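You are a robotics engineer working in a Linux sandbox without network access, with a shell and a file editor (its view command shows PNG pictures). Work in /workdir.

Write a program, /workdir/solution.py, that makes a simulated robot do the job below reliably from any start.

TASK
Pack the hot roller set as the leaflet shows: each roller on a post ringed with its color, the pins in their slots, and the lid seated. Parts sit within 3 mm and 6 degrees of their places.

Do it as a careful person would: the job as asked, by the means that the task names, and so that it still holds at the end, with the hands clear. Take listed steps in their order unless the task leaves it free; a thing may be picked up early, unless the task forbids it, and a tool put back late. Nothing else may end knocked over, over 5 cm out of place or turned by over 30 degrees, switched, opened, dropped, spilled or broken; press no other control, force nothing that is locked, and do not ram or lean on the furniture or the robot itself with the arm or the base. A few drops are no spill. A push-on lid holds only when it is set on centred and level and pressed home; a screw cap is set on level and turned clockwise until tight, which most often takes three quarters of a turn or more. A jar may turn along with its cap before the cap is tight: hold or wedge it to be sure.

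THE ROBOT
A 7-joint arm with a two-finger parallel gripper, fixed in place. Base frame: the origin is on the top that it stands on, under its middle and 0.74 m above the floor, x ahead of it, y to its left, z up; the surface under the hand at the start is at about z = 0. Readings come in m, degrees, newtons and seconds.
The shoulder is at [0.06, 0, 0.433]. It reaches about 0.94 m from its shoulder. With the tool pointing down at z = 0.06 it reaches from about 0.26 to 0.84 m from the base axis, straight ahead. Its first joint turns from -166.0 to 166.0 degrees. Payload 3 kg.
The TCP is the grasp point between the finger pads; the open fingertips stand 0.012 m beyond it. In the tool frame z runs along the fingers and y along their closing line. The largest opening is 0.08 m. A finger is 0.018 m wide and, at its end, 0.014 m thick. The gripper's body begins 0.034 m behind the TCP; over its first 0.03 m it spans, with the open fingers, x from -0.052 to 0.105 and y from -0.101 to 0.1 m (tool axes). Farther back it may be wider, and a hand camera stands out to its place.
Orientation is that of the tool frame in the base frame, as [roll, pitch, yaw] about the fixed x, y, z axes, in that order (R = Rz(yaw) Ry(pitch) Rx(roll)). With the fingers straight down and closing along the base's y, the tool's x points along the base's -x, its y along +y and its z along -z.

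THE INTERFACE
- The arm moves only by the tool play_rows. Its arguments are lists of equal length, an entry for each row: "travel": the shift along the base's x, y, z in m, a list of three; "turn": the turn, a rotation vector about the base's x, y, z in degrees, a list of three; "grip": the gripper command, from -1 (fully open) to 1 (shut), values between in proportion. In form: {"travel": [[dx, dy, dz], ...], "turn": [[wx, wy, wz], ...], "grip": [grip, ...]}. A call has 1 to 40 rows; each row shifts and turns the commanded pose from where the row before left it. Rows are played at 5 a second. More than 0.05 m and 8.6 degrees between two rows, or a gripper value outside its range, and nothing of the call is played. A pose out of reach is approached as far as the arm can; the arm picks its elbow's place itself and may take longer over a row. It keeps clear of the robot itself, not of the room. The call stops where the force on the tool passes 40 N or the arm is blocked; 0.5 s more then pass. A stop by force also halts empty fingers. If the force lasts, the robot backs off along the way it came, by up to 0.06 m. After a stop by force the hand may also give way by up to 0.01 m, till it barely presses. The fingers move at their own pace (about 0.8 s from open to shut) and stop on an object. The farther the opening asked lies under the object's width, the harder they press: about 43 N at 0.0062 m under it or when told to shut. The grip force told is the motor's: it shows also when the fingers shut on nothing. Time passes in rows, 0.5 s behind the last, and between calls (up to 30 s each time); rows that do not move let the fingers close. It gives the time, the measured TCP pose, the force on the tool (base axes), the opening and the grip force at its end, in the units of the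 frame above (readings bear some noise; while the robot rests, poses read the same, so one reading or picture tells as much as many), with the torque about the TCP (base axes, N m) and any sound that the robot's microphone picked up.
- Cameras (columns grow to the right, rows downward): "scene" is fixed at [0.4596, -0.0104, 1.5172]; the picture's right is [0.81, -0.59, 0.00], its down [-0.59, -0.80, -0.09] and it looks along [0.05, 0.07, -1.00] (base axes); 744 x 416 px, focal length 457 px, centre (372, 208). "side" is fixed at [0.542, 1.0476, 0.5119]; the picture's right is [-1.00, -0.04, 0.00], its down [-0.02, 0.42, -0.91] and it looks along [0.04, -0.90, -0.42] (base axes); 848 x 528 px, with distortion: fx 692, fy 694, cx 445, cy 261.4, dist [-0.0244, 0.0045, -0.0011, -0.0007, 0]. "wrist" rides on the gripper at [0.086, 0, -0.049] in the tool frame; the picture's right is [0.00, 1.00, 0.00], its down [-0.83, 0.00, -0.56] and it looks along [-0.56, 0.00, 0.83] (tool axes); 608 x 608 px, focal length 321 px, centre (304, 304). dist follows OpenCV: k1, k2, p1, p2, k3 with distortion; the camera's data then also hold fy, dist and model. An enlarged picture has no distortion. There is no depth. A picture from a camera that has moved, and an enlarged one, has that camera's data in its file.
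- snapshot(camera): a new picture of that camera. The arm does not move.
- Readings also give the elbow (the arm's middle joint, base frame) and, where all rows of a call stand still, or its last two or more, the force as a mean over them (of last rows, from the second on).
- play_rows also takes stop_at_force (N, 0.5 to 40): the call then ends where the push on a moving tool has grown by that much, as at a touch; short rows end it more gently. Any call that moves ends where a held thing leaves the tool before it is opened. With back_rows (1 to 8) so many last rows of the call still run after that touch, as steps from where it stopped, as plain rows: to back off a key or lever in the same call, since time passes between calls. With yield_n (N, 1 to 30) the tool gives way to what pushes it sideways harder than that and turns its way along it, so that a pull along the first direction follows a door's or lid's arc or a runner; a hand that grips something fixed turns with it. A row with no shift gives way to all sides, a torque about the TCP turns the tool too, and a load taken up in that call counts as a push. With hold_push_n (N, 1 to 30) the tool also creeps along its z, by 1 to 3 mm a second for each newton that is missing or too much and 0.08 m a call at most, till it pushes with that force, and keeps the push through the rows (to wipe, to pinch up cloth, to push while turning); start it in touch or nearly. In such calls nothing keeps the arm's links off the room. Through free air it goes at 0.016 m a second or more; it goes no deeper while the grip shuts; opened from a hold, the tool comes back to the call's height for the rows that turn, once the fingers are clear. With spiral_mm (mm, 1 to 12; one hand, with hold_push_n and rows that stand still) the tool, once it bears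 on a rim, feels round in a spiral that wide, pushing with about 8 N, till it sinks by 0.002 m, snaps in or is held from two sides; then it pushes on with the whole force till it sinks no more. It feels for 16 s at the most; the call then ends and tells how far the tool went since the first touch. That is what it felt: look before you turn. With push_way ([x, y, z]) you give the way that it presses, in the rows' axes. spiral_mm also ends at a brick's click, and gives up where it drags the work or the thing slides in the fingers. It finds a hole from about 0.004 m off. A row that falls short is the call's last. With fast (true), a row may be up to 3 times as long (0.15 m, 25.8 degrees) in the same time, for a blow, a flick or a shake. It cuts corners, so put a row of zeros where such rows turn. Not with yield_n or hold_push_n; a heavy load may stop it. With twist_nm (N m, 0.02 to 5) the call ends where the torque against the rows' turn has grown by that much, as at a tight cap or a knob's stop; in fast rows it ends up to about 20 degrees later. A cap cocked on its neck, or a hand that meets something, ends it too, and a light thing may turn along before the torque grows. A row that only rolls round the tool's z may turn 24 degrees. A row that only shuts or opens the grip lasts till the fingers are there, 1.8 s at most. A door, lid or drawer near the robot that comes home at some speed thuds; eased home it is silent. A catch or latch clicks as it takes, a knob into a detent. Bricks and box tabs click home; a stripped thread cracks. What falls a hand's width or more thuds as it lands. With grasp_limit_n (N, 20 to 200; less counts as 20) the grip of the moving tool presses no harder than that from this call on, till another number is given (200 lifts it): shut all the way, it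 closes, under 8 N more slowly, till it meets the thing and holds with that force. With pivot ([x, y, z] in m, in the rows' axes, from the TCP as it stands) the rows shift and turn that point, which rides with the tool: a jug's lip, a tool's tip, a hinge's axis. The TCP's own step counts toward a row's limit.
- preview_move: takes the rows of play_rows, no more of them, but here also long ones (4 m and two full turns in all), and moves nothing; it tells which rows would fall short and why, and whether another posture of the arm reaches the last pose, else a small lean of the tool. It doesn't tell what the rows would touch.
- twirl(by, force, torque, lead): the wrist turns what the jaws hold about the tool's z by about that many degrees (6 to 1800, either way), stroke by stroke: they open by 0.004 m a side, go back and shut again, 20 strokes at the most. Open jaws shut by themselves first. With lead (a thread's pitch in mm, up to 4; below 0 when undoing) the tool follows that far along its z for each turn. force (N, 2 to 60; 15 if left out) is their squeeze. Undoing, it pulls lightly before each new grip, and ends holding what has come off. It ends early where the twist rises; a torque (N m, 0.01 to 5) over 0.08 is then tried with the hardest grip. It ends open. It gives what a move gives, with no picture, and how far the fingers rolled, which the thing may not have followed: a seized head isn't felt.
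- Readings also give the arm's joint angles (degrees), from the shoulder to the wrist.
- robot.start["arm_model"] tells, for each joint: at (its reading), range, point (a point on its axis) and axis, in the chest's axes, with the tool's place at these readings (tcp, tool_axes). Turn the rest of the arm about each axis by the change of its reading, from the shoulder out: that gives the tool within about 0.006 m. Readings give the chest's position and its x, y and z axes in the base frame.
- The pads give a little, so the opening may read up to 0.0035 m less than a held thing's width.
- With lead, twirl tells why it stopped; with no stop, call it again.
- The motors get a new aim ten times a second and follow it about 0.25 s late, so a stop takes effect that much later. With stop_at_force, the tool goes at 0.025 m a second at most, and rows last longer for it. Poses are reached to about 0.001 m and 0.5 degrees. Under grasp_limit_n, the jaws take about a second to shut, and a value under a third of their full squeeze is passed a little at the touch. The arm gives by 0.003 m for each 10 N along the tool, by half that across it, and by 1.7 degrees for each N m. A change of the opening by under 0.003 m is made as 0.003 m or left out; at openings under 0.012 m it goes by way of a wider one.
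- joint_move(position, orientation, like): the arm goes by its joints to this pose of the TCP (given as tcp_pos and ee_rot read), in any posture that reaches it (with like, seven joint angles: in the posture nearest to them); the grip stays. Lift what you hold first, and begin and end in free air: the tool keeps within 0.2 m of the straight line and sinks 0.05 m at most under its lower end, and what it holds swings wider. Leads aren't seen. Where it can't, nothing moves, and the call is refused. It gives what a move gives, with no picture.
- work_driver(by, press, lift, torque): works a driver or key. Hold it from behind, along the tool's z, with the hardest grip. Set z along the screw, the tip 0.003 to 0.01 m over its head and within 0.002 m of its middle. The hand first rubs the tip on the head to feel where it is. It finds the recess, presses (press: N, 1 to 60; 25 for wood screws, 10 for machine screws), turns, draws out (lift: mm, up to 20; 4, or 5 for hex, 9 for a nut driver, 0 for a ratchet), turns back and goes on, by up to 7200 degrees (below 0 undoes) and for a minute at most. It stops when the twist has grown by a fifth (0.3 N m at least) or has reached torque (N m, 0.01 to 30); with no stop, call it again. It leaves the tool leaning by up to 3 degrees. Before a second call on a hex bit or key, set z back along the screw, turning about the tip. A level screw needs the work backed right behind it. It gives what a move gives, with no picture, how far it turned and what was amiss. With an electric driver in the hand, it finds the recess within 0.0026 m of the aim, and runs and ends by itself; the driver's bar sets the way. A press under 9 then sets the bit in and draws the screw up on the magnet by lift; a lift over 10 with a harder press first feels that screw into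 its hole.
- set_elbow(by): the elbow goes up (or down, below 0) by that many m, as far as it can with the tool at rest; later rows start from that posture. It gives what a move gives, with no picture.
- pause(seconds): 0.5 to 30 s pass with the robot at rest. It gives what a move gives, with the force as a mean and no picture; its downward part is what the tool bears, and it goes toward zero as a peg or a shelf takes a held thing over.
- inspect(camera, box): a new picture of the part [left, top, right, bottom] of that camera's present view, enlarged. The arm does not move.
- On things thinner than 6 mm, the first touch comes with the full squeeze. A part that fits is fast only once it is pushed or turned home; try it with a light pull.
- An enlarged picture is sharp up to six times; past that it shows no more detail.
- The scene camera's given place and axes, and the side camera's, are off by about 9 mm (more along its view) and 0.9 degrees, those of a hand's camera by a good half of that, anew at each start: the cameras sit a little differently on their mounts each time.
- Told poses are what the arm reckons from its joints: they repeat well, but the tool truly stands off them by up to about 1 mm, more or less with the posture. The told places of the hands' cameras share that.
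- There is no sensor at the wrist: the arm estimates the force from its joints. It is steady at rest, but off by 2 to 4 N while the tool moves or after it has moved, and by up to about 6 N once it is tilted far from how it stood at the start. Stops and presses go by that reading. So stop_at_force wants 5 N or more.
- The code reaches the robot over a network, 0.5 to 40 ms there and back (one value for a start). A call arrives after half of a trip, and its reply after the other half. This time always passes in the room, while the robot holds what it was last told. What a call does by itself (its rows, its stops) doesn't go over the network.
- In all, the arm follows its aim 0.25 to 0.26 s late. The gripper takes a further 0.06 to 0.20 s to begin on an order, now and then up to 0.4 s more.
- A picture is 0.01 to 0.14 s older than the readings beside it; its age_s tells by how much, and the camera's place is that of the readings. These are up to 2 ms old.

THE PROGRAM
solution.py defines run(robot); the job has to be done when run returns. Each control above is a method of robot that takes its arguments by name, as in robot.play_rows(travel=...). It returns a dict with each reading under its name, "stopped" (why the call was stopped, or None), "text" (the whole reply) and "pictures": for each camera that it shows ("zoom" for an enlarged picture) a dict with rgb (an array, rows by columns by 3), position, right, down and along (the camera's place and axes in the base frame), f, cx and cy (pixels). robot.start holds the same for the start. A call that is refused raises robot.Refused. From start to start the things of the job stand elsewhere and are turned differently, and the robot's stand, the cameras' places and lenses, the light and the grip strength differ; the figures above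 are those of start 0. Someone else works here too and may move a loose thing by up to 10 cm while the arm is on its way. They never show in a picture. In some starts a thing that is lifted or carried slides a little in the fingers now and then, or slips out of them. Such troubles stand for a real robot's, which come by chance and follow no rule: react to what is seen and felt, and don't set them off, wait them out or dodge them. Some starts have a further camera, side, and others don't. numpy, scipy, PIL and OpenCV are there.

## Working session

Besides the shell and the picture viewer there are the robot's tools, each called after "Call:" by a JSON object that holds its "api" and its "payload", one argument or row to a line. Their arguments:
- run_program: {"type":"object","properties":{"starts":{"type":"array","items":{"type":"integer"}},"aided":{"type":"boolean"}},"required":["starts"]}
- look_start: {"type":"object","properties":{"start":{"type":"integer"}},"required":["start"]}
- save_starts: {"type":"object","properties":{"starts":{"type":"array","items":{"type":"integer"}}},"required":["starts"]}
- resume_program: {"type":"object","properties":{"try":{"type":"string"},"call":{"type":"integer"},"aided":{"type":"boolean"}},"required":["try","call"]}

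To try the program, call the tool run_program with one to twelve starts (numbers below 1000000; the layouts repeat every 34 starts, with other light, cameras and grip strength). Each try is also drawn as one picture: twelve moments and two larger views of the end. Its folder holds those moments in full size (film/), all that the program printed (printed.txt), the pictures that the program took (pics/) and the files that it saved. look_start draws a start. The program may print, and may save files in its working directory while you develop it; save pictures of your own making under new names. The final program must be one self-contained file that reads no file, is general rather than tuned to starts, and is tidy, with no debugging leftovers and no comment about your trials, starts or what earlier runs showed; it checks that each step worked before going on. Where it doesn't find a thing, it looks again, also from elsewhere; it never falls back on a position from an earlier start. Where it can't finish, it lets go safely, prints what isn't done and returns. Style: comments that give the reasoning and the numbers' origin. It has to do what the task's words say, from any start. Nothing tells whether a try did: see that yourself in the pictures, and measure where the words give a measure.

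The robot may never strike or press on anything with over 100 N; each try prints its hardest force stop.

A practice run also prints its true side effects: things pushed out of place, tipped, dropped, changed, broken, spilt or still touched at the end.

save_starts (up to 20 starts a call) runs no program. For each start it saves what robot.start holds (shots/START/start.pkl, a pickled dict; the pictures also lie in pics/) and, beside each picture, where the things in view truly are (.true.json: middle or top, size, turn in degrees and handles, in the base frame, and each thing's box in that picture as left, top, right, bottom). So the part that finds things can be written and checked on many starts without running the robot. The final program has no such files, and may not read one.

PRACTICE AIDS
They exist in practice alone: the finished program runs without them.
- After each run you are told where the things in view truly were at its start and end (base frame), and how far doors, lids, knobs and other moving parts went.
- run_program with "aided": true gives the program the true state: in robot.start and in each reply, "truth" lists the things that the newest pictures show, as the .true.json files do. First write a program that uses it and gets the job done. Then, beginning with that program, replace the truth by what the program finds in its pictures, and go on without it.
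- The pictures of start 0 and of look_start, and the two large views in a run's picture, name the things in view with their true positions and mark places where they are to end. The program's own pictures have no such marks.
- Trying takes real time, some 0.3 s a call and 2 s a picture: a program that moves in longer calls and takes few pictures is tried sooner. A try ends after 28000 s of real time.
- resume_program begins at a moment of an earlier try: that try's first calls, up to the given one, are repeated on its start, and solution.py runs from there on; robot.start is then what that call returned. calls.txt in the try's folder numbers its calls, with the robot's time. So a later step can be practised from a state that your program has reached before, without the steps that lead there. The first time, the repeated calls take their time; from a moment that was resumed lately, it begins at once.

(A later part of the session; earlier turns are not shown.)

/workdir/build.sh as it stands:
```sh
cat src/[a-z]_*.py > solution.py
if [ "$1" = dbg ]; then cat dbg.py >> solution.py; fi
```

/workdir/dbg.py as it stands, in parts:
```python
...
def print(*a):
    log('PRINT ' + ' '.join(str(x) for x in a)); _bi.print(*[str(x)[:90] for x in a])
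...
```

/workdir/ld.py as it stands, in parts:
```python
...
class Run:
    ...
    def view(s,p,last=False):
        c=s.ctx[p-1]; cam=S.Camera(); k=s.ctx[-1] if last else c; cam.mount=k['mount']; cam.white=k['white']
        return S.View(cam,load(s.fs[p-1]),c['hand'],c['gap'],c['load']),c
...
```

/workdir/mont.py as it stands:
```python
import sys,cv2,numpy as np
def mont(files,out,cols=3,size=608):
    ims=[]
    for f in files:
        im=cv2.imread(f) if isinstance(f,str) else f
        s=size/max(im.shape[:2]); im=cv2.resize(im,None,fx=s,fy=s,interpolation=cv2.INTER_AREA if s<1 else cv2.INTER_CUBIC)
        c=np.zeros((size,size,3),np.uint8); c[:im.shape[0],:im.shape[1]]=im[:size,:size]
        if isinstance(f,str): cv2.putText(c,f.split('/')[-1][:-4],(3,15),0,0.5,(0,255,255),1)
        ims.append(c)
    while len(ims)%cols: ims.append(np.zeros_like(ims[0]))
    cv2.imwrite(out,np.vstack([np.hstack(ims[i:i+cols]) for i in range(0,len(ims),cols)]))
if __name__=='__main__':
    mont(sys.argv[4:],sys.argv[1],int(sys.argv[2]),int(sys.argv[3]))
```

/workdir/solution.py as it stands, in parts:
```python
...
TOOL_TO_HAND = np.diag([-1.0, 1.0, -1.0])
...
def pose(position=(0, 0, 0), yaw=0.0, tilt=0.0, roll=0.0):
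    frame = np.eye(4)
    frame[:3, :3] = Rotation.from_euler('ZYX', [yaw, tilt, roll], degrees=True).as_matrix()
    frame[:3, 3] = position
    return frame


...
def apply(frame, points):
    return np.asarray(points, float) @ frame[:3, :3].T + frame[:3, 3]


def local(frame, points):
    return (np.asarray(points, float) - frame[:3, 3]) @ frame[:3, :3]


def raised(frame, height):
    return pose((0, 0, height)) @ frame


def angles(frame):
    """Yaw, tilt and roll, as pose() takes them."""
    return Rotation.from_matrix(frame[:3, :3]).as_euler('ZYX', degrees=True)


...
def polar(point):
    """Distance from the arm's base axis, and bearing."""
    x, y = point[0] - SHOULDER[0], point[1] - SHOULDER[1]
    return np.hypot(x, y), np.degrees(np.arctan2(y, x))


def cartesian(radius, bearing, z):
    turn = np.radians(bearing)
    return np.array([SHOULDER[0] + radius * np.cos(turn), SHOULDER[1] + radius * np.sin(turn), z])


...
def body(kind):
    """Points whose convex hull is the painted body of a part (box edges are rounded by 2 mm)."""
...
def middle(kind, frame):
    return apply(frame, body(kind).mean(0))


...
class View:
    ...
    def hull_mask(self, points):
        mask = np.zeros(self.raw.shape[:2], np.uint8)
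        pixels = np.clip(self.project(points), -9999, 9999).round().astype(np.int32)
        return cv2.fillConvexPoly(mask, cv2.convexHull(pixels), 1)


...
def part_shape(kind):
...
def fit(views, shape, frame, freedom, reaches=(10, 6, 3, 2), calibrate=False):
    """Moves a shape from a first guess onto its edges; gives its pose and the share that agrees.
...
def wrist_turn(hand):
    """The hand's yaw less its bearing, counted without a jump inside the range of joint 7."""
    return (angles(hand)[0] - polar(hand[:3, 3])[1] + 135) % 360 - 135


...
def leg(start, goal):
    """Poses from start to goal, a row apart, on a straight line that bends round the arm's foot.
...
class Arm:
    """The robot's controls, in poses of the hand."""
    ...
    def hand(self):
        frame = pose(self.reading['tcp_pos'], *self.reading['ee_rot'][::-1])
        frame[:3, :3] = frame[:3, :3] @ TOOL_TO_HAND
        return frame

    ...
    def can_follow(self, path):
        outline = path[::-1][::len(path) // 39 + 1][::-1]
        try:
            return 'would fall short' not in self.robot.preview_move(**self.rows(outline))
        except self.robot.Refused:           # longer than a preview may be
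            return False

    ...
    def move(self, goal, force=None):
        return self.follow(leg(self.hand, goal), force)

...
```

```bash
cd /workdir && sh build.sh && cp solution.py plain.py && cat >> solution.py <<'EOF'


def run(robot):
    arm = Arm(robot); arm.grip = 1
    def show(tag): print(tag, np.round(polar(arm.hand[:3, 3]), 3), round(arm.hand[2, 3], 3), round(wrist_turn(arm.hand)), np.round(angles(arm.hand)[1:]), arm.reading['joint angles'], arm.reading['time_s'], arm.reading['stopped'], arm.gap)
    r, b = polar(arm.hand[:3, 3])
    for rr in (0.28, 0.33, 0.4):
        print(rr, [arm.can_follow(leg(arm.hand, pose(cartesian(rr, b, z), angles(arm.hand)[0]))) for z in (0.22, 0.28, 0.35, 0.42)])
    arm.move(raised(arm.hand, 0.2)); show('rise')
    goal = pose(cartesian(0.45, b, 0.42), b)
    rot = Rotation.from_matrix(goal[:3, :3] @ TOOL_TO_HAND).as_euler('xyz', degrees=True)
    arm.reading = robot.joint_move(position=goal[:3, 3].tolist(), orientation=rot.tolist(), like=[b, -10, 0, 130, 0, 55, 0])
    show('joint'); print(arm.reading['text'][-300:])
    arm.move(pose(cartesian(0.6, b, 0.25), b)); show('after')
EOF
cat > t16.py <<'EOF'
import sys,glob,time; import plain as S; sys.modules['solution']=S
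from ld import *
def measure(v,kind,held):
    paint=(2*v.paint(kind)-1)*v.clear
    cands=[v.hand@S.pose((0,0,-dz),0,a)@held for a in range(-45,46,5) for dz in (0,.004,.008)]
    g=max(cands,key=lambda f:(v.hull_mask(S.apply(f,S.body(kind)))*paint).sum())
    f,sh=S.fit([v],S.part_shape(kind),g,S.ANYHOW,reaches=(10,6,3,2))
    return g,f,sh
E=[]
for d in sorted(glob.glob('runs/01[23]_start*')):
    R=Run(d)
    for p,c in enumerate(R.ctx,1):
        if c['held'] is None or c['kind'] not in S.ROLLER_RADIUS: continue
        c['load']=None; v,_=R.view(p); k=c['kind']; nom=v.hand@c['held']
        t=min([t for t in c['truth'] if k in t['name']],key=lambda t:np.linalg.norm(S.middle(k,nom)-t['centre']))
        g,f,sh=measure(v,k,c['held'])
        foot=S.local(nom,f[:3,3]); e=S.local(v.hand,S.middle(k,f))-S.local(v.hand,t['centre']); lean=np.degrees(np.arccos(f[2,2]))
        E.append((*e*1000,lean-t['tilt'],sh,np.hypot(*foot[:2])*1000))
        if np.hypot(*foot[:2])>.003 or t['tilt']>3 or sh<.5: print(d[5:],p,k,'foot',np.round(foot*1000,1),'lean %.1f true %s'%(lean,t['tilt']),'err',np.round(e*1000,1),'share %.2f'%sh)
E=np.array(E); print(len(E),np.round(np.median(E,0),2),np.round(E.std(0),2))
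EOF
OMP_NUM_THREADS=1 python3 t16.py | tail -40
```

```text
012_start48 32 large foot [-12.5  -3.7  -2.2] lean 17.4 true 0 err [-2.7 -0.4 -2.5] share 0.50
012_start48 38 small foot [ 4.3  0.3 -9.2] lean 13.4 true 0 err [ 11.2   0.5 -10.4] share 0.60
012_start60 13 jumbo foot [-14.1  -4.2   4. ] lean 18.0 true 0 err [-4.5 -1.2  0.8] share 0.50
012_start60 34 small foot [  5.8   0.  -11.5] lean 8.0 true 0 err [ 11.5  -0.8 -11.5] share 0.68
012_start60 37 small foot [ 5.8 -1.3 -7. ] lean 7.4 true 1 err [ 4.7  1.6 -7.4] share 0.53
012_start65 20 jumbo foot [ 4.2 -0.5 -8.6] lean 7.2 true 0 err [ 8.8  0.6 -8.3] share 0.65
012_start65 23 jumbo foot [-23.4  -5.4  -6.7] lean 25.1 true 0 err [-8.  -3.4 -9.5] share 0.30
012_start65 29 jumbo foot [-15.6   1.2  -5.5] lean 14.2 true 0 err [-6.7  3.6 -7.1] share 0.18
012_start65 33 jumbo foot [  3.7  -0.9 -11.6] lean 12.7 true 1 err [ 11.9   0.5 -12.6] share 0.57
012_start65 45 small foot [ 5.1 -0.6 -9.6] lean 10.3 true 0 err [ 11.6   1.1 -10.2] share 0.67
012_start65 48 small foot [  5.5   0.9 -10. ] lean 13.3 true 0 err [ 13.2   1.1 -11.1] share 0.69
012_start70 13 jumbo foot [-3.6 -1.  -0.4] lean 9.6 true 0 err [ 2.1 -0.3 -0.7] share 0.87
012_start70 34 small foot [-14.1  -0.7 -10.3] lean 33.1 true 0 err [ 10.2  -0.8 -10.7] share 0.62
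012_start70 49 small foot [ 2.8 -3.2 -0.2] lean 6.0 true 2 err [0.3 1.8 0.3] share 0.59
012_start80 22 jumbo foot [  7.3   0.7 -12. ] lean 0.3 true 0 err [  8.4   0.7 -12.5] share 0.50
012_start80 34 small foot [ 3.5  1.2 -5.3] lean 10.2 true 0 err [ 7.3  0.5 -6.9] share 0.81
012_start80 37 small foot [ 4.3  1.9 -8.9] lean 12.6 true 1 err [ 11.3   0.9 -10.1] share 0.70
013_start45 13 jumbo foot [19.7 -1.6 -4.8] lean 3.5 true 17 err [ 8.2  0.4 -7.5] share 0.62
013_start45 14 jumbo foot [20.4 -0.5 -4.7] lean 5.4 true 17 err [ 8.2  0.1 -8. ] share 0.70
013_start45 15 jumbo foot [19.5 -1.2 -4.4] lean 5.5 true 16 err [ 6.7  0.5 -7.5] share 0.62
013_start45 16 jumbo foot [19.3  0.1 -4.3] lean 6.6 true 16 err [ 6.   0.7 -7.5] share 0.67
013_start45 17 jumbo foot [19.1 -0.5 -4. ] lean 5.9 true 15 err [ 6.7  0.  -7.6] share 0.66
013_start45 18 jumbo foot [19.  -0.7 -3.9] lean 6.1 true 15 err [ 6.7  0.4 -7.5] share 0.66
013_start45 19 jumbo foot [18.7 -0.8 -3.8] lean 6.9 true 14 err [ 5.7  0.6 -7.5] share 0.62
013_start45 28 jumbo foot [ 8.7 -0.8 -9.1] lean 13.6 true 0 err [ -0.3   0.9 -10.2] share 0.47
013_start45 31 jumbo foot [-10.6   3.4  -4.9] lean 10.6 true 0 err [-6.1  0.5 -5.7] share 0.14
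013_start45 43 small foot [ 4.2 -0.5 -9.6] lean 12.6 true 0 err [ 9.9  0.6 -9.9] share 0.68
013_start45 46 small foot [ 11.5   0.2 -15.4] lean 2.4 true 0 err [  8.7  -0.  -16.2] share 0.69
013_start60 13 jumbo foot [-11.9  -5.5   2.3] lean 18.0 true 0 err [-3.1 -0.1 -0.5] share 0.45
013_start60 34 small foot [ 5.1 -0.6 -9.8] lean 10.1 true 0 err [ 11.7  -0.2 -10.1] share 0.70
013_start60 37 small foot [ 3.9 -1.2 -9.5] lean 16.0 true 0 err [ 13.3  -1.1 -10.7] share 0.70
013_start65 21 jumbo foot [  2.5  -1.1 -18. ] lean 13.8 true 0 err [  9.7   0.9 -18.8] share 0.27
013_start70 13 jumbo foot [-3.1 -0.7 -1.2] lean 8.5 true 0 err [ 2.   0.9 -1.6] share 0.84
013_start70 28 large foot [ 4.8 -0.2 -7.4] lean 8.7 true 0 err [ 8.8  0.  -9.2] share 0.69
013_start70 38 small foot [-15.1   1.9   2.5] lean 17.4 true 0 err [-5.2  0.7 -2.3] share 0.59
013_start80 19 jumbo foot [ -3.9   0.  -14.7] lean 14.9 true 0 err [  4.3   1.1 -14.8] share 0.35
013_start80 22 jumbo foot [ 3.1  1.5 -8.7] lean 10.5 true 0 err [ 9.   1.  -9.2] share 0.61
013_start80 34 small foot [ 3.1  0.7 -3.2] lean 1.7 true 1 err [ 2.6  1.5 -3.9] share 0.58
013_start80 37 small foot [ 5.6  1.7 -9.8] lean 9.7 true 1 err [ 11.2   0.9 -10.1] share 0.67
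129 [ 4.3   0.06 -2.34  6.39  0.7   1.76] [4.83 0.98 4.45 6.54 0.14 5.34]
```

Call:
{"api": "resume_program", "payload": {
  "try": "013_start65",
  "call": 86
}}

```text
start 65: the program crashed; ended at 112 s after 14 calls; force stops 0; side effects: hr jumbo is still touched; picture: runs/015_start65/film.png
truly, at the start (base frame, m): roller heater middle [0.413, -0.015, 0.046], turned -46.0 degrees; jumbo roller middle [0.71, -0.195, 0.031], turned 60.0 degrees; jumbo roller middle [0.308, -0.109, 0.031], turned 11.0 degrees; jumbo roller middle [0.579, -0.308, 0.031], turned -44.0 degrees; jumbo roller middle [0.744, -0.117, 0.031], turned -60.0 degrees; large roller middle [0.511, 0.091, 0.031], turned -92.0 degrees; large roller middle [0.635, -0.151, 0.031], turned -131.0 degrees; large roller middle [0.782, -0.387, 0.031], turned -125.0 degrees; small roller middle [0.673, -0.082, 0.031], turned 118.0 degrees; small roller middle [0.821, -0.135, 0.031], turned 127.0 degrees; roller pin middle [0.245, 0.128, 0.035], turned -48.0 degrees; roller pin middle [0.267, 0.148, 0.035], turned -48.0 degrees; roller pin middle [0.29, 0.168, 0.035], turned -48.0 degrees; roller pin middle [0.309, 0.186, 0.035], turned -48.0 degrees; roller pin middle [0.332, 0.206, 0.035], turned -48.0 degrees; roller lid middle [0.247, 0.361, 0.051], turned -151.0 degrees
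truly, at the end (base frame, m): roller heater middle [0.413, -0.015, 0.046], turned -46.0 degrees; jumbo roller middle [0.398, 0.047, 0.077], turned 75.0 degrees; jumbo roller middle [0.359, 0.086, 0.227], turned 11.0 degrees; jumbo roller middle [0.579, -0.308, 0.031], turned -44.0 degrees; jumbo roller middle [0.744, -0.117, 0.031], turned -60.0 degrees; large roller middle [0.511, 0.091, 0.031], turned -92.0 degrees; large roller middle [0.635, -0.151, 0.031], turned -131.0 degrees; large roller middle [0.782, -0.387, 0.031], turned -125.0 degrees; small roller middle [0.673, -0.082, 0.031], turned 118.0 degrees; small roller middle [0.821, -0.135, 0.031], turned 127.0 degrees; roller pin middle [0.245, 0.128, 0.035], turned -48.0 degrees; roller pin middle [0.267, 0.148, 0.035], turned -48.0 degrees; roller pin middle [0.29, 0.168, 0.035], turned -48.0 degrees; roller pin middle [0.309, 0.186, 0.035], turned -48.0 degrees; roller pin middle [0.332, 0.206, 0.035], turned -48.0 degrees; roller lid middle [0.247, 0.361, 0.051], turned -151.0 degrees
0.28 [True, False, False, False]
0.33 [True, False, False, False]
0.4 [False, False, False, False]
rise [ 0.312 16.102] 0.246 -17 [-0. -0.] [-29.1, 11.3, 50.5, 140.8, 163.3, -32.8, -144.6] 112.4 None 0.038
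Traceback (most recent call last):
  File "solution.py", line 1877, in run
    arm.reading = robot.joint_move(position=goal[:3, 3].tolist(), orientation=rot.tolist(), like=[b, -10, 0, 130, 0, 55, 0])
                  ~~~~~~~~~~~~~~~~^^^^^^^^^^^^^^^^^^^^^^^^^^^^^^^^^^^^^^^^^^^^^^^^^^^^^^^^^^^^^^^^^^^^^^^^^^^^^^^^^^^^^^^^^^
Refused: it found no way there; nothing moved
```

```bash
cd /workdir && cat build.sh && wc -l src/*.py && cat src/a_geometry.py && cat src/d_motion.py
```

```text
cat src/[a-z]_*.py > solution.py
if [ "$1" = dbg ]; then cat dbg.py >> solution.py; fi
  204 src/a_geometry.py
  468 src/b_vision.py
  230 src/c_world.py
  206 src/d_motion.py
  317 src/e_plan.py
  440 src/f_job.py
 1865 total
"""Packs the hot roller set in the leaflet's order: jumbo, large and small rollers, pins, lid.

Everything is found with the wrist camera. A sweep over the table gives the layout; the heater,
whose shape is known, then serves to calibrate the camera's mount. Each part is looked at again
just before it is gripped, and its seat just before it is lowered. It goes down under a force
limit and is checked in a last picture. A part that gets away is sought, measured from several
sides and taken up as it lies. Lengths are in m, angles in degrees, poses are 4 x 4 matrices.
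"""
import contextlib
import itertools
from dataclasses import dataclass

import cv2
import numpy as np
from scipy.ndimage import gaussian_filter, gaussian_filter1d
from scipy.optimize import least_squares
from scipy.spatial.distance import cdist
from scipy.spatial.transform import Rotation

# ---------------------------------------------------------------------------------------------
# The kit, as measured in close pictures from several sides. A thing's origin is the middle of
# its foot, with z up and x along its longer side.

ROLLER_RADIUS = {'jumbo': 0.020, 'large': 0.0165, 'small': 0.013}
ROLLER_HEIGHT = 0.062
DOT_RADIUS = 0.0035                          # the white dot on a roller's closed end

PIN_HEIGHT = 0.062
PIN_HEAD = ((-0.0115, 0.0115), (-0.003, 0.003), (0.046, 0.062))     # x, y and z spans
PIN_LEGS = (-0.01, 0.01)                     # x of its two wires
PIN_LEAN = 0.0045                            # a slot's play lets the head lean so far either way
PIN_IN_RACK = 0.004                          # height of a pin's tips while it stands in the rack
RACK = ((-0.02, 0.02), (-0.077, 0.077), (0.0, 0.03))
RACK_SLOTS = 0.03 * np.arange(-2, 3)         # along its y

LID = ((-0.146, 0.146), (-0.0728, 0.0728), (0.0, 0.0805))
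LID_HANDLE = ((-0.0343, 0.0343), (-0.0075, 0.0075), (0.082, 0.1003))

HEATER_BASE = ((-0.155, 0.155), (-0.08, 0.08), (0.0, 0.039))        # the lid rests on this
DECK = ((-0.141, 0.141), (-0.068, 0.068), (0.039, 0.046))         # and fits round this
PIN_BLOCK = ((0.0954, 0.1316), (-0.0582, 0.0582), (0.046, 0.072))
POST_TOP = 0.092
POST_TIP_RADIUS = {'jumbo': 0.0066, 'large': 0.0046, 'small': 0.0026}
# Where the parts' origins belong, in the heater's frame and in the leaflet's order.
SEATS = ([('jumbo', (-0.1098 + 0.0551 * i, 0.0321, 0.046)) for i in range(4)]
         + [('large', (-0.1138 + 0.047 * i, -0.035, 0.046)) for i in range(3)]
         + [('small', (0.0244 + 0.041 * i, -0.035, 0.046)) for i in range(2)]
         + [('pin', (0.1135, 0.024 * i, 0.049)) for i in range(-2, 3)]
         + [('lid', (0.0, 0.0, 0.039))])
KINDS = list(dict.fromkeys(kind for kind, _ in SEATS))

# An A3 sheet that leans back by 30 degrees; its x points from its foot to its back.
LEAFLET_WIDTH, LEAFLET_HEIGHT, LEAFLET_LEAN = 0.42, 0.265, np.tan(np.radians(30))

# Hue span and least saturation of each paint, once the robot's white fingers are made neutral.
PAINT = {'jumbo': (262, 295, 0.25), 'lid': (295, 322, 0.25), 'large': (322, 360, 0.25),
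         'small': (165, 195, 0.45), 'pin': (42, 62, 0.65)}
# Sums of red, green and blue that fall off at the edge of a paint, whatever lies behind it.
CONTRAST = {'jumbo': (0.4, -1, 0.6), 'lid': (0.6, -1, 0.4), 'large': (1, -0.9, -0.1),
            'small': (-1, 0.55, 0.45), 'pin': (0.5, 0.5, -1), 'paper': (1, 0, -0.7),
            'bright': (0.33, 0.33, 0.33), 'dark': (-0.33, -0.33, -0.33)}

# ---------------------------------------------------------------------------------------------
# The robot, from its data sheet, its arm model and pictures of it. The hand's frame is the
# tool's, turned so that z points up the fingers and x the way the camera looks.

TOOL_TO_HAND = np.diag([-1.0, 1.0, -1.0])
CAMERA = (-0.086, 0.0, 0.049)
SHOULDER = np.array([0.06, 0.0, 0.433])
WRIST_HEIGHT, WRIST_OFFSET = 0.207, 0.088    # from the TCP to joint 6: up the hand, then across
UPPER_ARM, FOREARM = 0.3266, 0.3928
LINK_RADIUS, FOREARM_BEND = 0.065, 0.06      # the forearm meets the wrist from its left side
MAX_GAP = 0.08
PLATE = ((-0.20, 0.16), (-0.14, 0.23), (0.07, 0.10))                # the arm is bolted to this
FINGER = (((-0.009, 0.009), (0.0, 0.014), (-0.012, 0.006)),         # y counts from the pad
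          ((-0.010, 0.010), (0.0, 0.017), (0.006, 0.010)),
          ((-0.010, 0.010), (0.0, 0.0215), (0.010, 0.016)),
          ((-0.011, 0.011), (0.0, 0.027), (0.016, 0.034)))
HAND_BODY = (((-0.024, 0.024), (-0.102, 0.102), (0.034, 0.05)),
             ((-0.032, 0.032), (-0.102, 0.102), (0.05, 0.107)),
             ((0.0, 0.052), (-0.016, 0.016), (0.04, 0.085)),        # connector
             ((-0.114, -0.075), (-0.015, 0.015), (0.046, 0.085)),   # camera
             ((-0.10, 0.0), (-0.012, 0.012), (0.065, 0.10)),        # its bracket
             ((-0.05, 0.05), (-0.09, 0.09), (0.107, 0.15)),
             ((-0.05, 0.05), (-0.05, 0.05), (0.15, 0.28)))


# ---------------------------------------------------------------------------------------------
# Geometry

def pose(position=(0, 0, 0), yaw=0.0, tilt=0.0, roll=0.0):
    frame = np.eye(4)
    frame[:3, :3] = Rotation.from_euler('ZYX', [yaw, tilt, roll], degrees=True).as_matrix()
    frame[:3, 3] = position
    return frame


def nudge(change):
    """The pose for a shift and a rotation vector (radians), six numbers in all."""
    frame = np.eye(4)
    frame[:3, :3] = cv2.Rodrigues(np.array(change[3:], float))[0]
    frame[:3, 3] = change[:3]
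    return frame


def apply(frame, points):
    return np.asarray(points, float) @ frame[:3, :3].T + frame[:3, 3]


def local(frame, points):
    return (np.asarray(points, float) - frame[:3, 3]) @ frame[:3, :3]


def raised(frame, height):
    return pose((0, 0, height)) @ frame


def angles(frame):
    """Yaw, tilt and roll, as pose() takes them."""
    return Rotation.from_matrix(frame[:3, :3]).as_euler('ZYX', degrees=True)


def apart(a, b):
    """Distance between two poses, seen from above."""
    return np.linalg.norm(a[:2, 3] - b[:2, 3])


def turned(a, b):
    """The angle between two poses' attitudes."""
    return np.degrees(Rotation.from_matrix(a[:3, :3].T @ b[:3, :3]).magnitude())


def polar(point):
    """Distance from the arm's base axis, and bearing."""
    x, y = point[0] - SHOULDER[0], point[1] - SHOULDER[1]
    return np.hypot(x, y), np.degrees(np.arctan2(y, x))


def cartesian(radius, bearing, z):
    turn = np.radians(bearing)
    return np.array([SHOULDER[0] + radius * np.cos(turn), SHOULDER[1] + radius * np.sin(turn), z])


def lattice(xs, ys, zs):
    return np.stack(np.meshgrid(xs, ys, zs, indexing='ij'), -1).reshape(-1, 3).astype(float)


def corners(box):
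    return lattice(*box)


def box_surface(box, step):
    points = lattice(*[np.linspace(lo, hi, int((hi - lo) / step) + 2) for lo, hi in box])
    low, high = np.array(box).T
    return points[((points == low) | (points == high)).any(1)]


def circle(radius, z, count=24):
    turn = np.linspace(0, 2 * np.pi, count, endpoint=False)
    return np.c_[radius * np.cos(turn), radius * np.sin(turn), np.full(count, z)]


def box_distance(boxes, points):
    """Distance of each point from the nearest box; below zero inside it."""
    boxes = np.asarray(boxes).reshape(-1, 3, 2)
    out = np.abs(points[:, None] - boxes.mean(2)) - np.ptp(boxes, axis=2) / 2
    return (np.linalg.norm(np.maximum(out, 0), axis=2) + np.minimum(out.max(2), 0)).min(1)


def finger_boxes(gap):
    return [(x, sorted(side * (gap / 2 + np.array(y))), z)
            for x, y, z in FINGER for side in (-1, 1)]


def leaflet_points(across, heights):
    points = lattice([0], across, heights)
    points[:, 0] = points[:, 2] * LEAFLET_LEAN
    return points


def body(kind):
    """Points whose convex hull is the painted body of a part (box edges are rounded by 2 mm)."""
    if kind in ROLLER_RADIUS:
        return np.vstack([circle(ROLLER_RADIUS[kind], z) for z in (0, ROLLER_HEIGHT)])
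    box = np.array(PIN_HEAD if kind == 'pin' else LID_HANDLE)
    ball = lattice([-1, 0, 1], [-1, 0, 1], [-1, 0, 1])
    ball = 0.002 * ball / np.maximum(np.linalg.norm(ball, axis=1), 1)[:, None]
    return (corners(box + (0.002, -0.002))[:, None] + ball).reshape(-1, 3)


def standing(kind):
    """A part's pose as it stands at the origin: on the table or, for a pin, in the rack."""
    return pose((0, 0, PIN_IN_RACK if kind == 'pin' else 0))


def lying(kind):
    """The pose of a roller or pin that lies on the table at the origin, its top toward +x."""
    return pose((-ROLLER_HEIGHT / 2, 0, ROLLER_RADIUS.get(kind, PIN_HEAD[1][1])), 0, 90) @ pose(yaw=90)


def middle(kind, frame):
    return apply(frame, body(kind).mean(0))


# ---------------------------------------------------------------------------------------------
# Where the hand can go

HOVER = 0.06             # above a grip: the camera sees the part there, clear of the fingertips
CRUISE = 0.12            # nothing loose is higher than 0.111, so hand and load travel above this
INNER = 0.33             # at this radius the hand can turn freely beside the arm's foot
WRIST_TURN = (-105, 195)                     # hand's yaw less its bearing: joint 7, with a margin
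TOUCH = 10               # N: well over the force reading's drift of 2 to 4 N


def wrist_turn(hand):
    """The hand's yaw less its bearing, counted without a jump inside the range of joint 7."""
    return (angles(hand)[0] - polar(hand[:3, 3])[1] + 135) % 360 - 135


def backed_off(hand, distance):
    """As nearly straight above as the hand can go while its pads stay in their planes."""
    up = (0, 0, 1) - hand[2, 1] * hand[:3, 1]
    return pose(distance * up / np.linalg.norm(up)) @ hand


def arm_line(hand):
    """Joint 7, joint 6, the forearm's end and the raised elbow; None if out of reach."""
    up = hand[:3, 2]
    top = hand[:3, 3] + WRIST_HEIGHT * up
    across = (SHOULDER - top) - (SHOULDER - top) @ up * up
    across /= np.linalg.norm(across) + 1e-9
    wrist = top + WRIST_OFFSET * across
    span = np.linalg.norm(wrist - SHOULDER)
    turn = (np.degrees(np.arctan2(across @ hand[:3, 1], -across @ hand[:3, 0])) + 135) % 360 - 135
    # Joint 4 folds the arm to a span of 0.2 at the least.
    if not (0.215 < span < UPPER_ARM + FOREARM - 0.0015 and WRIST_TURN[0] <= turn <= WRIST_TURN[1]):
        return None
    line = (wrist - SHOULDER) / span
    along = (UPPER_ARM ** 2 - FOREARM ** 2 + span ** 2) / (2 * span)
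    rise = np.array([0, 0, 1]) - line[2] * line
    rise *= np.sqrt(UPPER_ARM ** 2 - along ** 2) / np.linalg.norm(rise)
    return top, wrist, wrist + FOREARM_BEND * np.cross(across, up), SHOULDER + along * line + rise


class Bulk:
    """The room that the hand takes up at some opening, and its load if it has one."""

    def __init__(self, gap, kind=None, held=None):
        self.groups = [(np.eye(4), np.array(finger_boxes(gap) + list(HAND_BODY), float))]
        if held is not None:
            points = solid(kind)
            self.groups.append((held, np.stack([points.min(0), points.max(0)], 1)[None]))

    def lowest(self, hand):
        return min((apply(hand @ frame, boxes.mean(2))[:, 2]
                    - np.ptp(boxes, axis=2) / 2 @ np.abs((hand @ frame)[2, :3])).min()
                   for frame, boxes in self.groups)

    def lifted(self, hand, floor):
        """The pose straight above at which nothing hangs lower than floor."""
        return raised(hand, max(0, floor - self.lowest(hand)))

    def distance(self, hand, points):
        """From the nearest of these points, up to 0.03."""
        room = 0.03
        for frame, boxes in self.groups:
            spots = local(hand @ frame, points)
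            near = (spots > boxes[..., 0].min(0) - room) & (spots < boxes[..., 1].max(0) + room)
            room = box_distance(boxes, spots[near.all(1)]).min(initial=room)
        return room

    def clearance(self, hand, obstacles):
        """The least room round hand, load and forearm, up to 0.03; -1 if out of reach."""
        line = arm_line(hand)
        if line is None:
            return -1.0
        lowest = self.lowest(hand)
        room = min(lowest, self.distance(hand, obstacles[obstacles[:, 2] > lowest - 0.03]))
        links = np.vstack([np.linspace(*line[:2], 3), np.linspace(*line[2:], 10)])
        underside = links[:, 2].min() - LINK_RADIUS
        high = obstacles[obstacles[:, 2] > underside - 0.03]
        high = high[polar(high.T)[0] > 0.2]  # the arm keeps its links clear of its own foot
        return min(room, underside, cdist(links, high).min(initial=1) - LINK_RADIUS)


def leg(start, goal):
    """Poses from start to goal, a row apart, on a straight line that bends round the arm's foot.

    A straight line between two places on the table can't meet a wall, as an arc could.
    """
    def coordinates(hand):
        return np.array([*polar(hand[:3, 3]), hand[2, 3], wrist_turn(hand), *angles(hand)[1:]])

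    first, last = coordinates(start), coordinates(goal)
    share = np.linspace(0, 1, 200)
    radius, bearing, z, turn, tilt, roll = (first + np.outer(share, last - first)).T
    sweep = np.radians(np.clip(abs(last[1] - first[1]), 0.01, 170))
    chord = first[0] * last[0] * np.sin(sweep) / (first[0] * np.sin(share * sweep)
                                                  + last[0] * np.sin((1 - share) * sweep))
    radius = np.maximum(chord, np.interp(share, (0, 1), np.minimum((first[0], last[0]), INNER)))
    places = cartesian(radius, bearing, z).T
    turns = np.c_[bearing + turn, tilt, roll]
    # A row may be 0.05 m and 8.6 degrees long; these steps stay well under that.
    effort = np.maximum(np.linalg.norm(np.diff(places, axis=0), axis=1) / 0.035,
                        np.abs(np.diff(turns, axis=0)).sum(1) / 7.5) + 1e-9
    effort = np.append(0, np.cumsum(effort))
    stations = np.linspace(0, effort[-1], int(effort[-1]) + 2)[1:]
    rows = np.stack([np.interp(stations, effort, column) for column in np.c_[places, turns].T], 1)
    return [pose(row[:3], *row[3:]) for row in rows]


def routes(start, goal, bulk, obstacles):
    """Ways from start to goal with room for the hand and its load, the most direct first.

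    Each rises straight up, crosses over at some height and radius, and comes straight down.
    """
    def crossing(hand, height, outer, upright):
        via = bulk.lifted(pose(hand[:3, 3], angles(hand)[0]) if upright else hand, height)
        radius, bearing = polar(via[:3, 3])
        via[:3, 3] = cartesian(np.clip(radius, INNER * (outer < 1), outer), bearing, via[2, 3])
        return via

    def through(*stops):
        return [hand for a, b in zip(stops, stops[1:]) if not np.allclose(a, b, atol=1e-5)
                for hand in leg(a, b)]

    if apart(start, goal) < 0.02 and turned(start, goal) < 12:
        yield leg(start, goal)
    # Beside the arm's foot there may be no room to rise; a steep hand may have to right itself.
    for floor, upright in itertools.product((CRUISE, 0), (False, True)):
        first, last = bulk.lifted(start, floor), bulk.lifted(goal, floor)
        ends = min(bulk.clearance(hand, obstacles) for hand in (first, last))
        needed = np.clip(ends - 0.003, -0.002, 0.012)
        for rise, outer in itertools.product((0.015, 0.06, 0.11, 0.17), (1, 0.65, 0.5, INNER)):
            across = through(first, crossing(start, CRUISE + rise, outer, upright),
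                             crossing(goal, CRUISE + rise, outer, upright), last)
            if all(bulk.clearance(hand, obstacles) >= needed for hand in across):
                yield through(start, first) + across + through(last, goal) + [goal]


class Setback(Exception):
    """A step went wrong in a way that another look and another try may mend."""


class Arm:
    """The robot's controls, in poses of the hand."""

    SQUEEZE = 30         # N: firm for parts of a few grams, and shuts the jaws gently

    def __init__(self, robot):
        self.robot, self.reading = robot, robot.start
        self.grip = 1 - 2 * min(self.gap / MAX_GAP, 1)
        self.wary = False                    # after a bump: every move is slow and ends at a touch

    @property
    def hand(self):
        frame = pose(self.reading['tcp_pos'], *self.reading['ee_rot'][::-1])
        frame[:3, :3] = frame[:3, :3] @ TOOL_TO_HAND
        return frame

    @property
    def gap(self):
        return self.reading['finger_gap']

    def rows(self, path):
        steps = list(zip([self.hand] + path, path))
        turns = Rotation.from_matrix([b[:3, :3] @ a[:3, :3].T for a, b in steps])
        return {'travel': [(b[:3, 3] - a[:3, 3]).tolist() for a, b in steps],
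                'turn': turns.as_rotvec(degrees=True).tolist(), 'grip': [self.grip] * len(steps)}

    def can_follow(self, path):
        outline = path[::-1][::len(path) // 39 + 1][::-1]
        try:
            return 'would fall short' not in self.robot.preview_move(**self.rows(outline))
        except self.robot.Refused:           # longer than a preview may be
            return False

    def follow(self, path, force=None):
        """Plays a path, and a row at rest so that the readings settle; gives why it stopped.

        With a force to stop at, the arm goes slowly.
        """
        limit = {'stop_at_force': force or 2 * TOUCH} if force or self.wary else {}
        rows = self.rows(path + path[-1:])
        for first in range(0, len(path) + 1, 40):
            piece = {name: values[first:first + 40] for name, values in rows.items()}
            self.reading = self.robot.play_rows(**piece, **limit)
            if self.reading['stopped']:
                return self.reading['stopped']
        return None

    def move(self, goal, force=None):
        return self.follow(leg(self.hand, goal), force)

    def set_gap(self, gap):
        self.grip = 1 - 2 * min(gap / MAX_GAP, 1)
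        self.reading = self.robot.play_rows(travel=[[0, 0, 0]], turn=[[0, 0, 0]], grip=[self.grip],
                                            grasp_limit_n=self.SQUEEZE)

    def wait(self, seconds):
        self.reading = self.robot.pause(seconds=seconds)

    def raise_elbow(self):
        """The elbow sags sideways on long swings; the reach is reckoned with it up."""
        line = arm_line(self.hand)
        sag = 0 if line is None else float(line[-1][2] - self.reading['elbow'][2])
        if sag > 0.012:
            self.reading = self.robot.set_elbow(by=sag)
```

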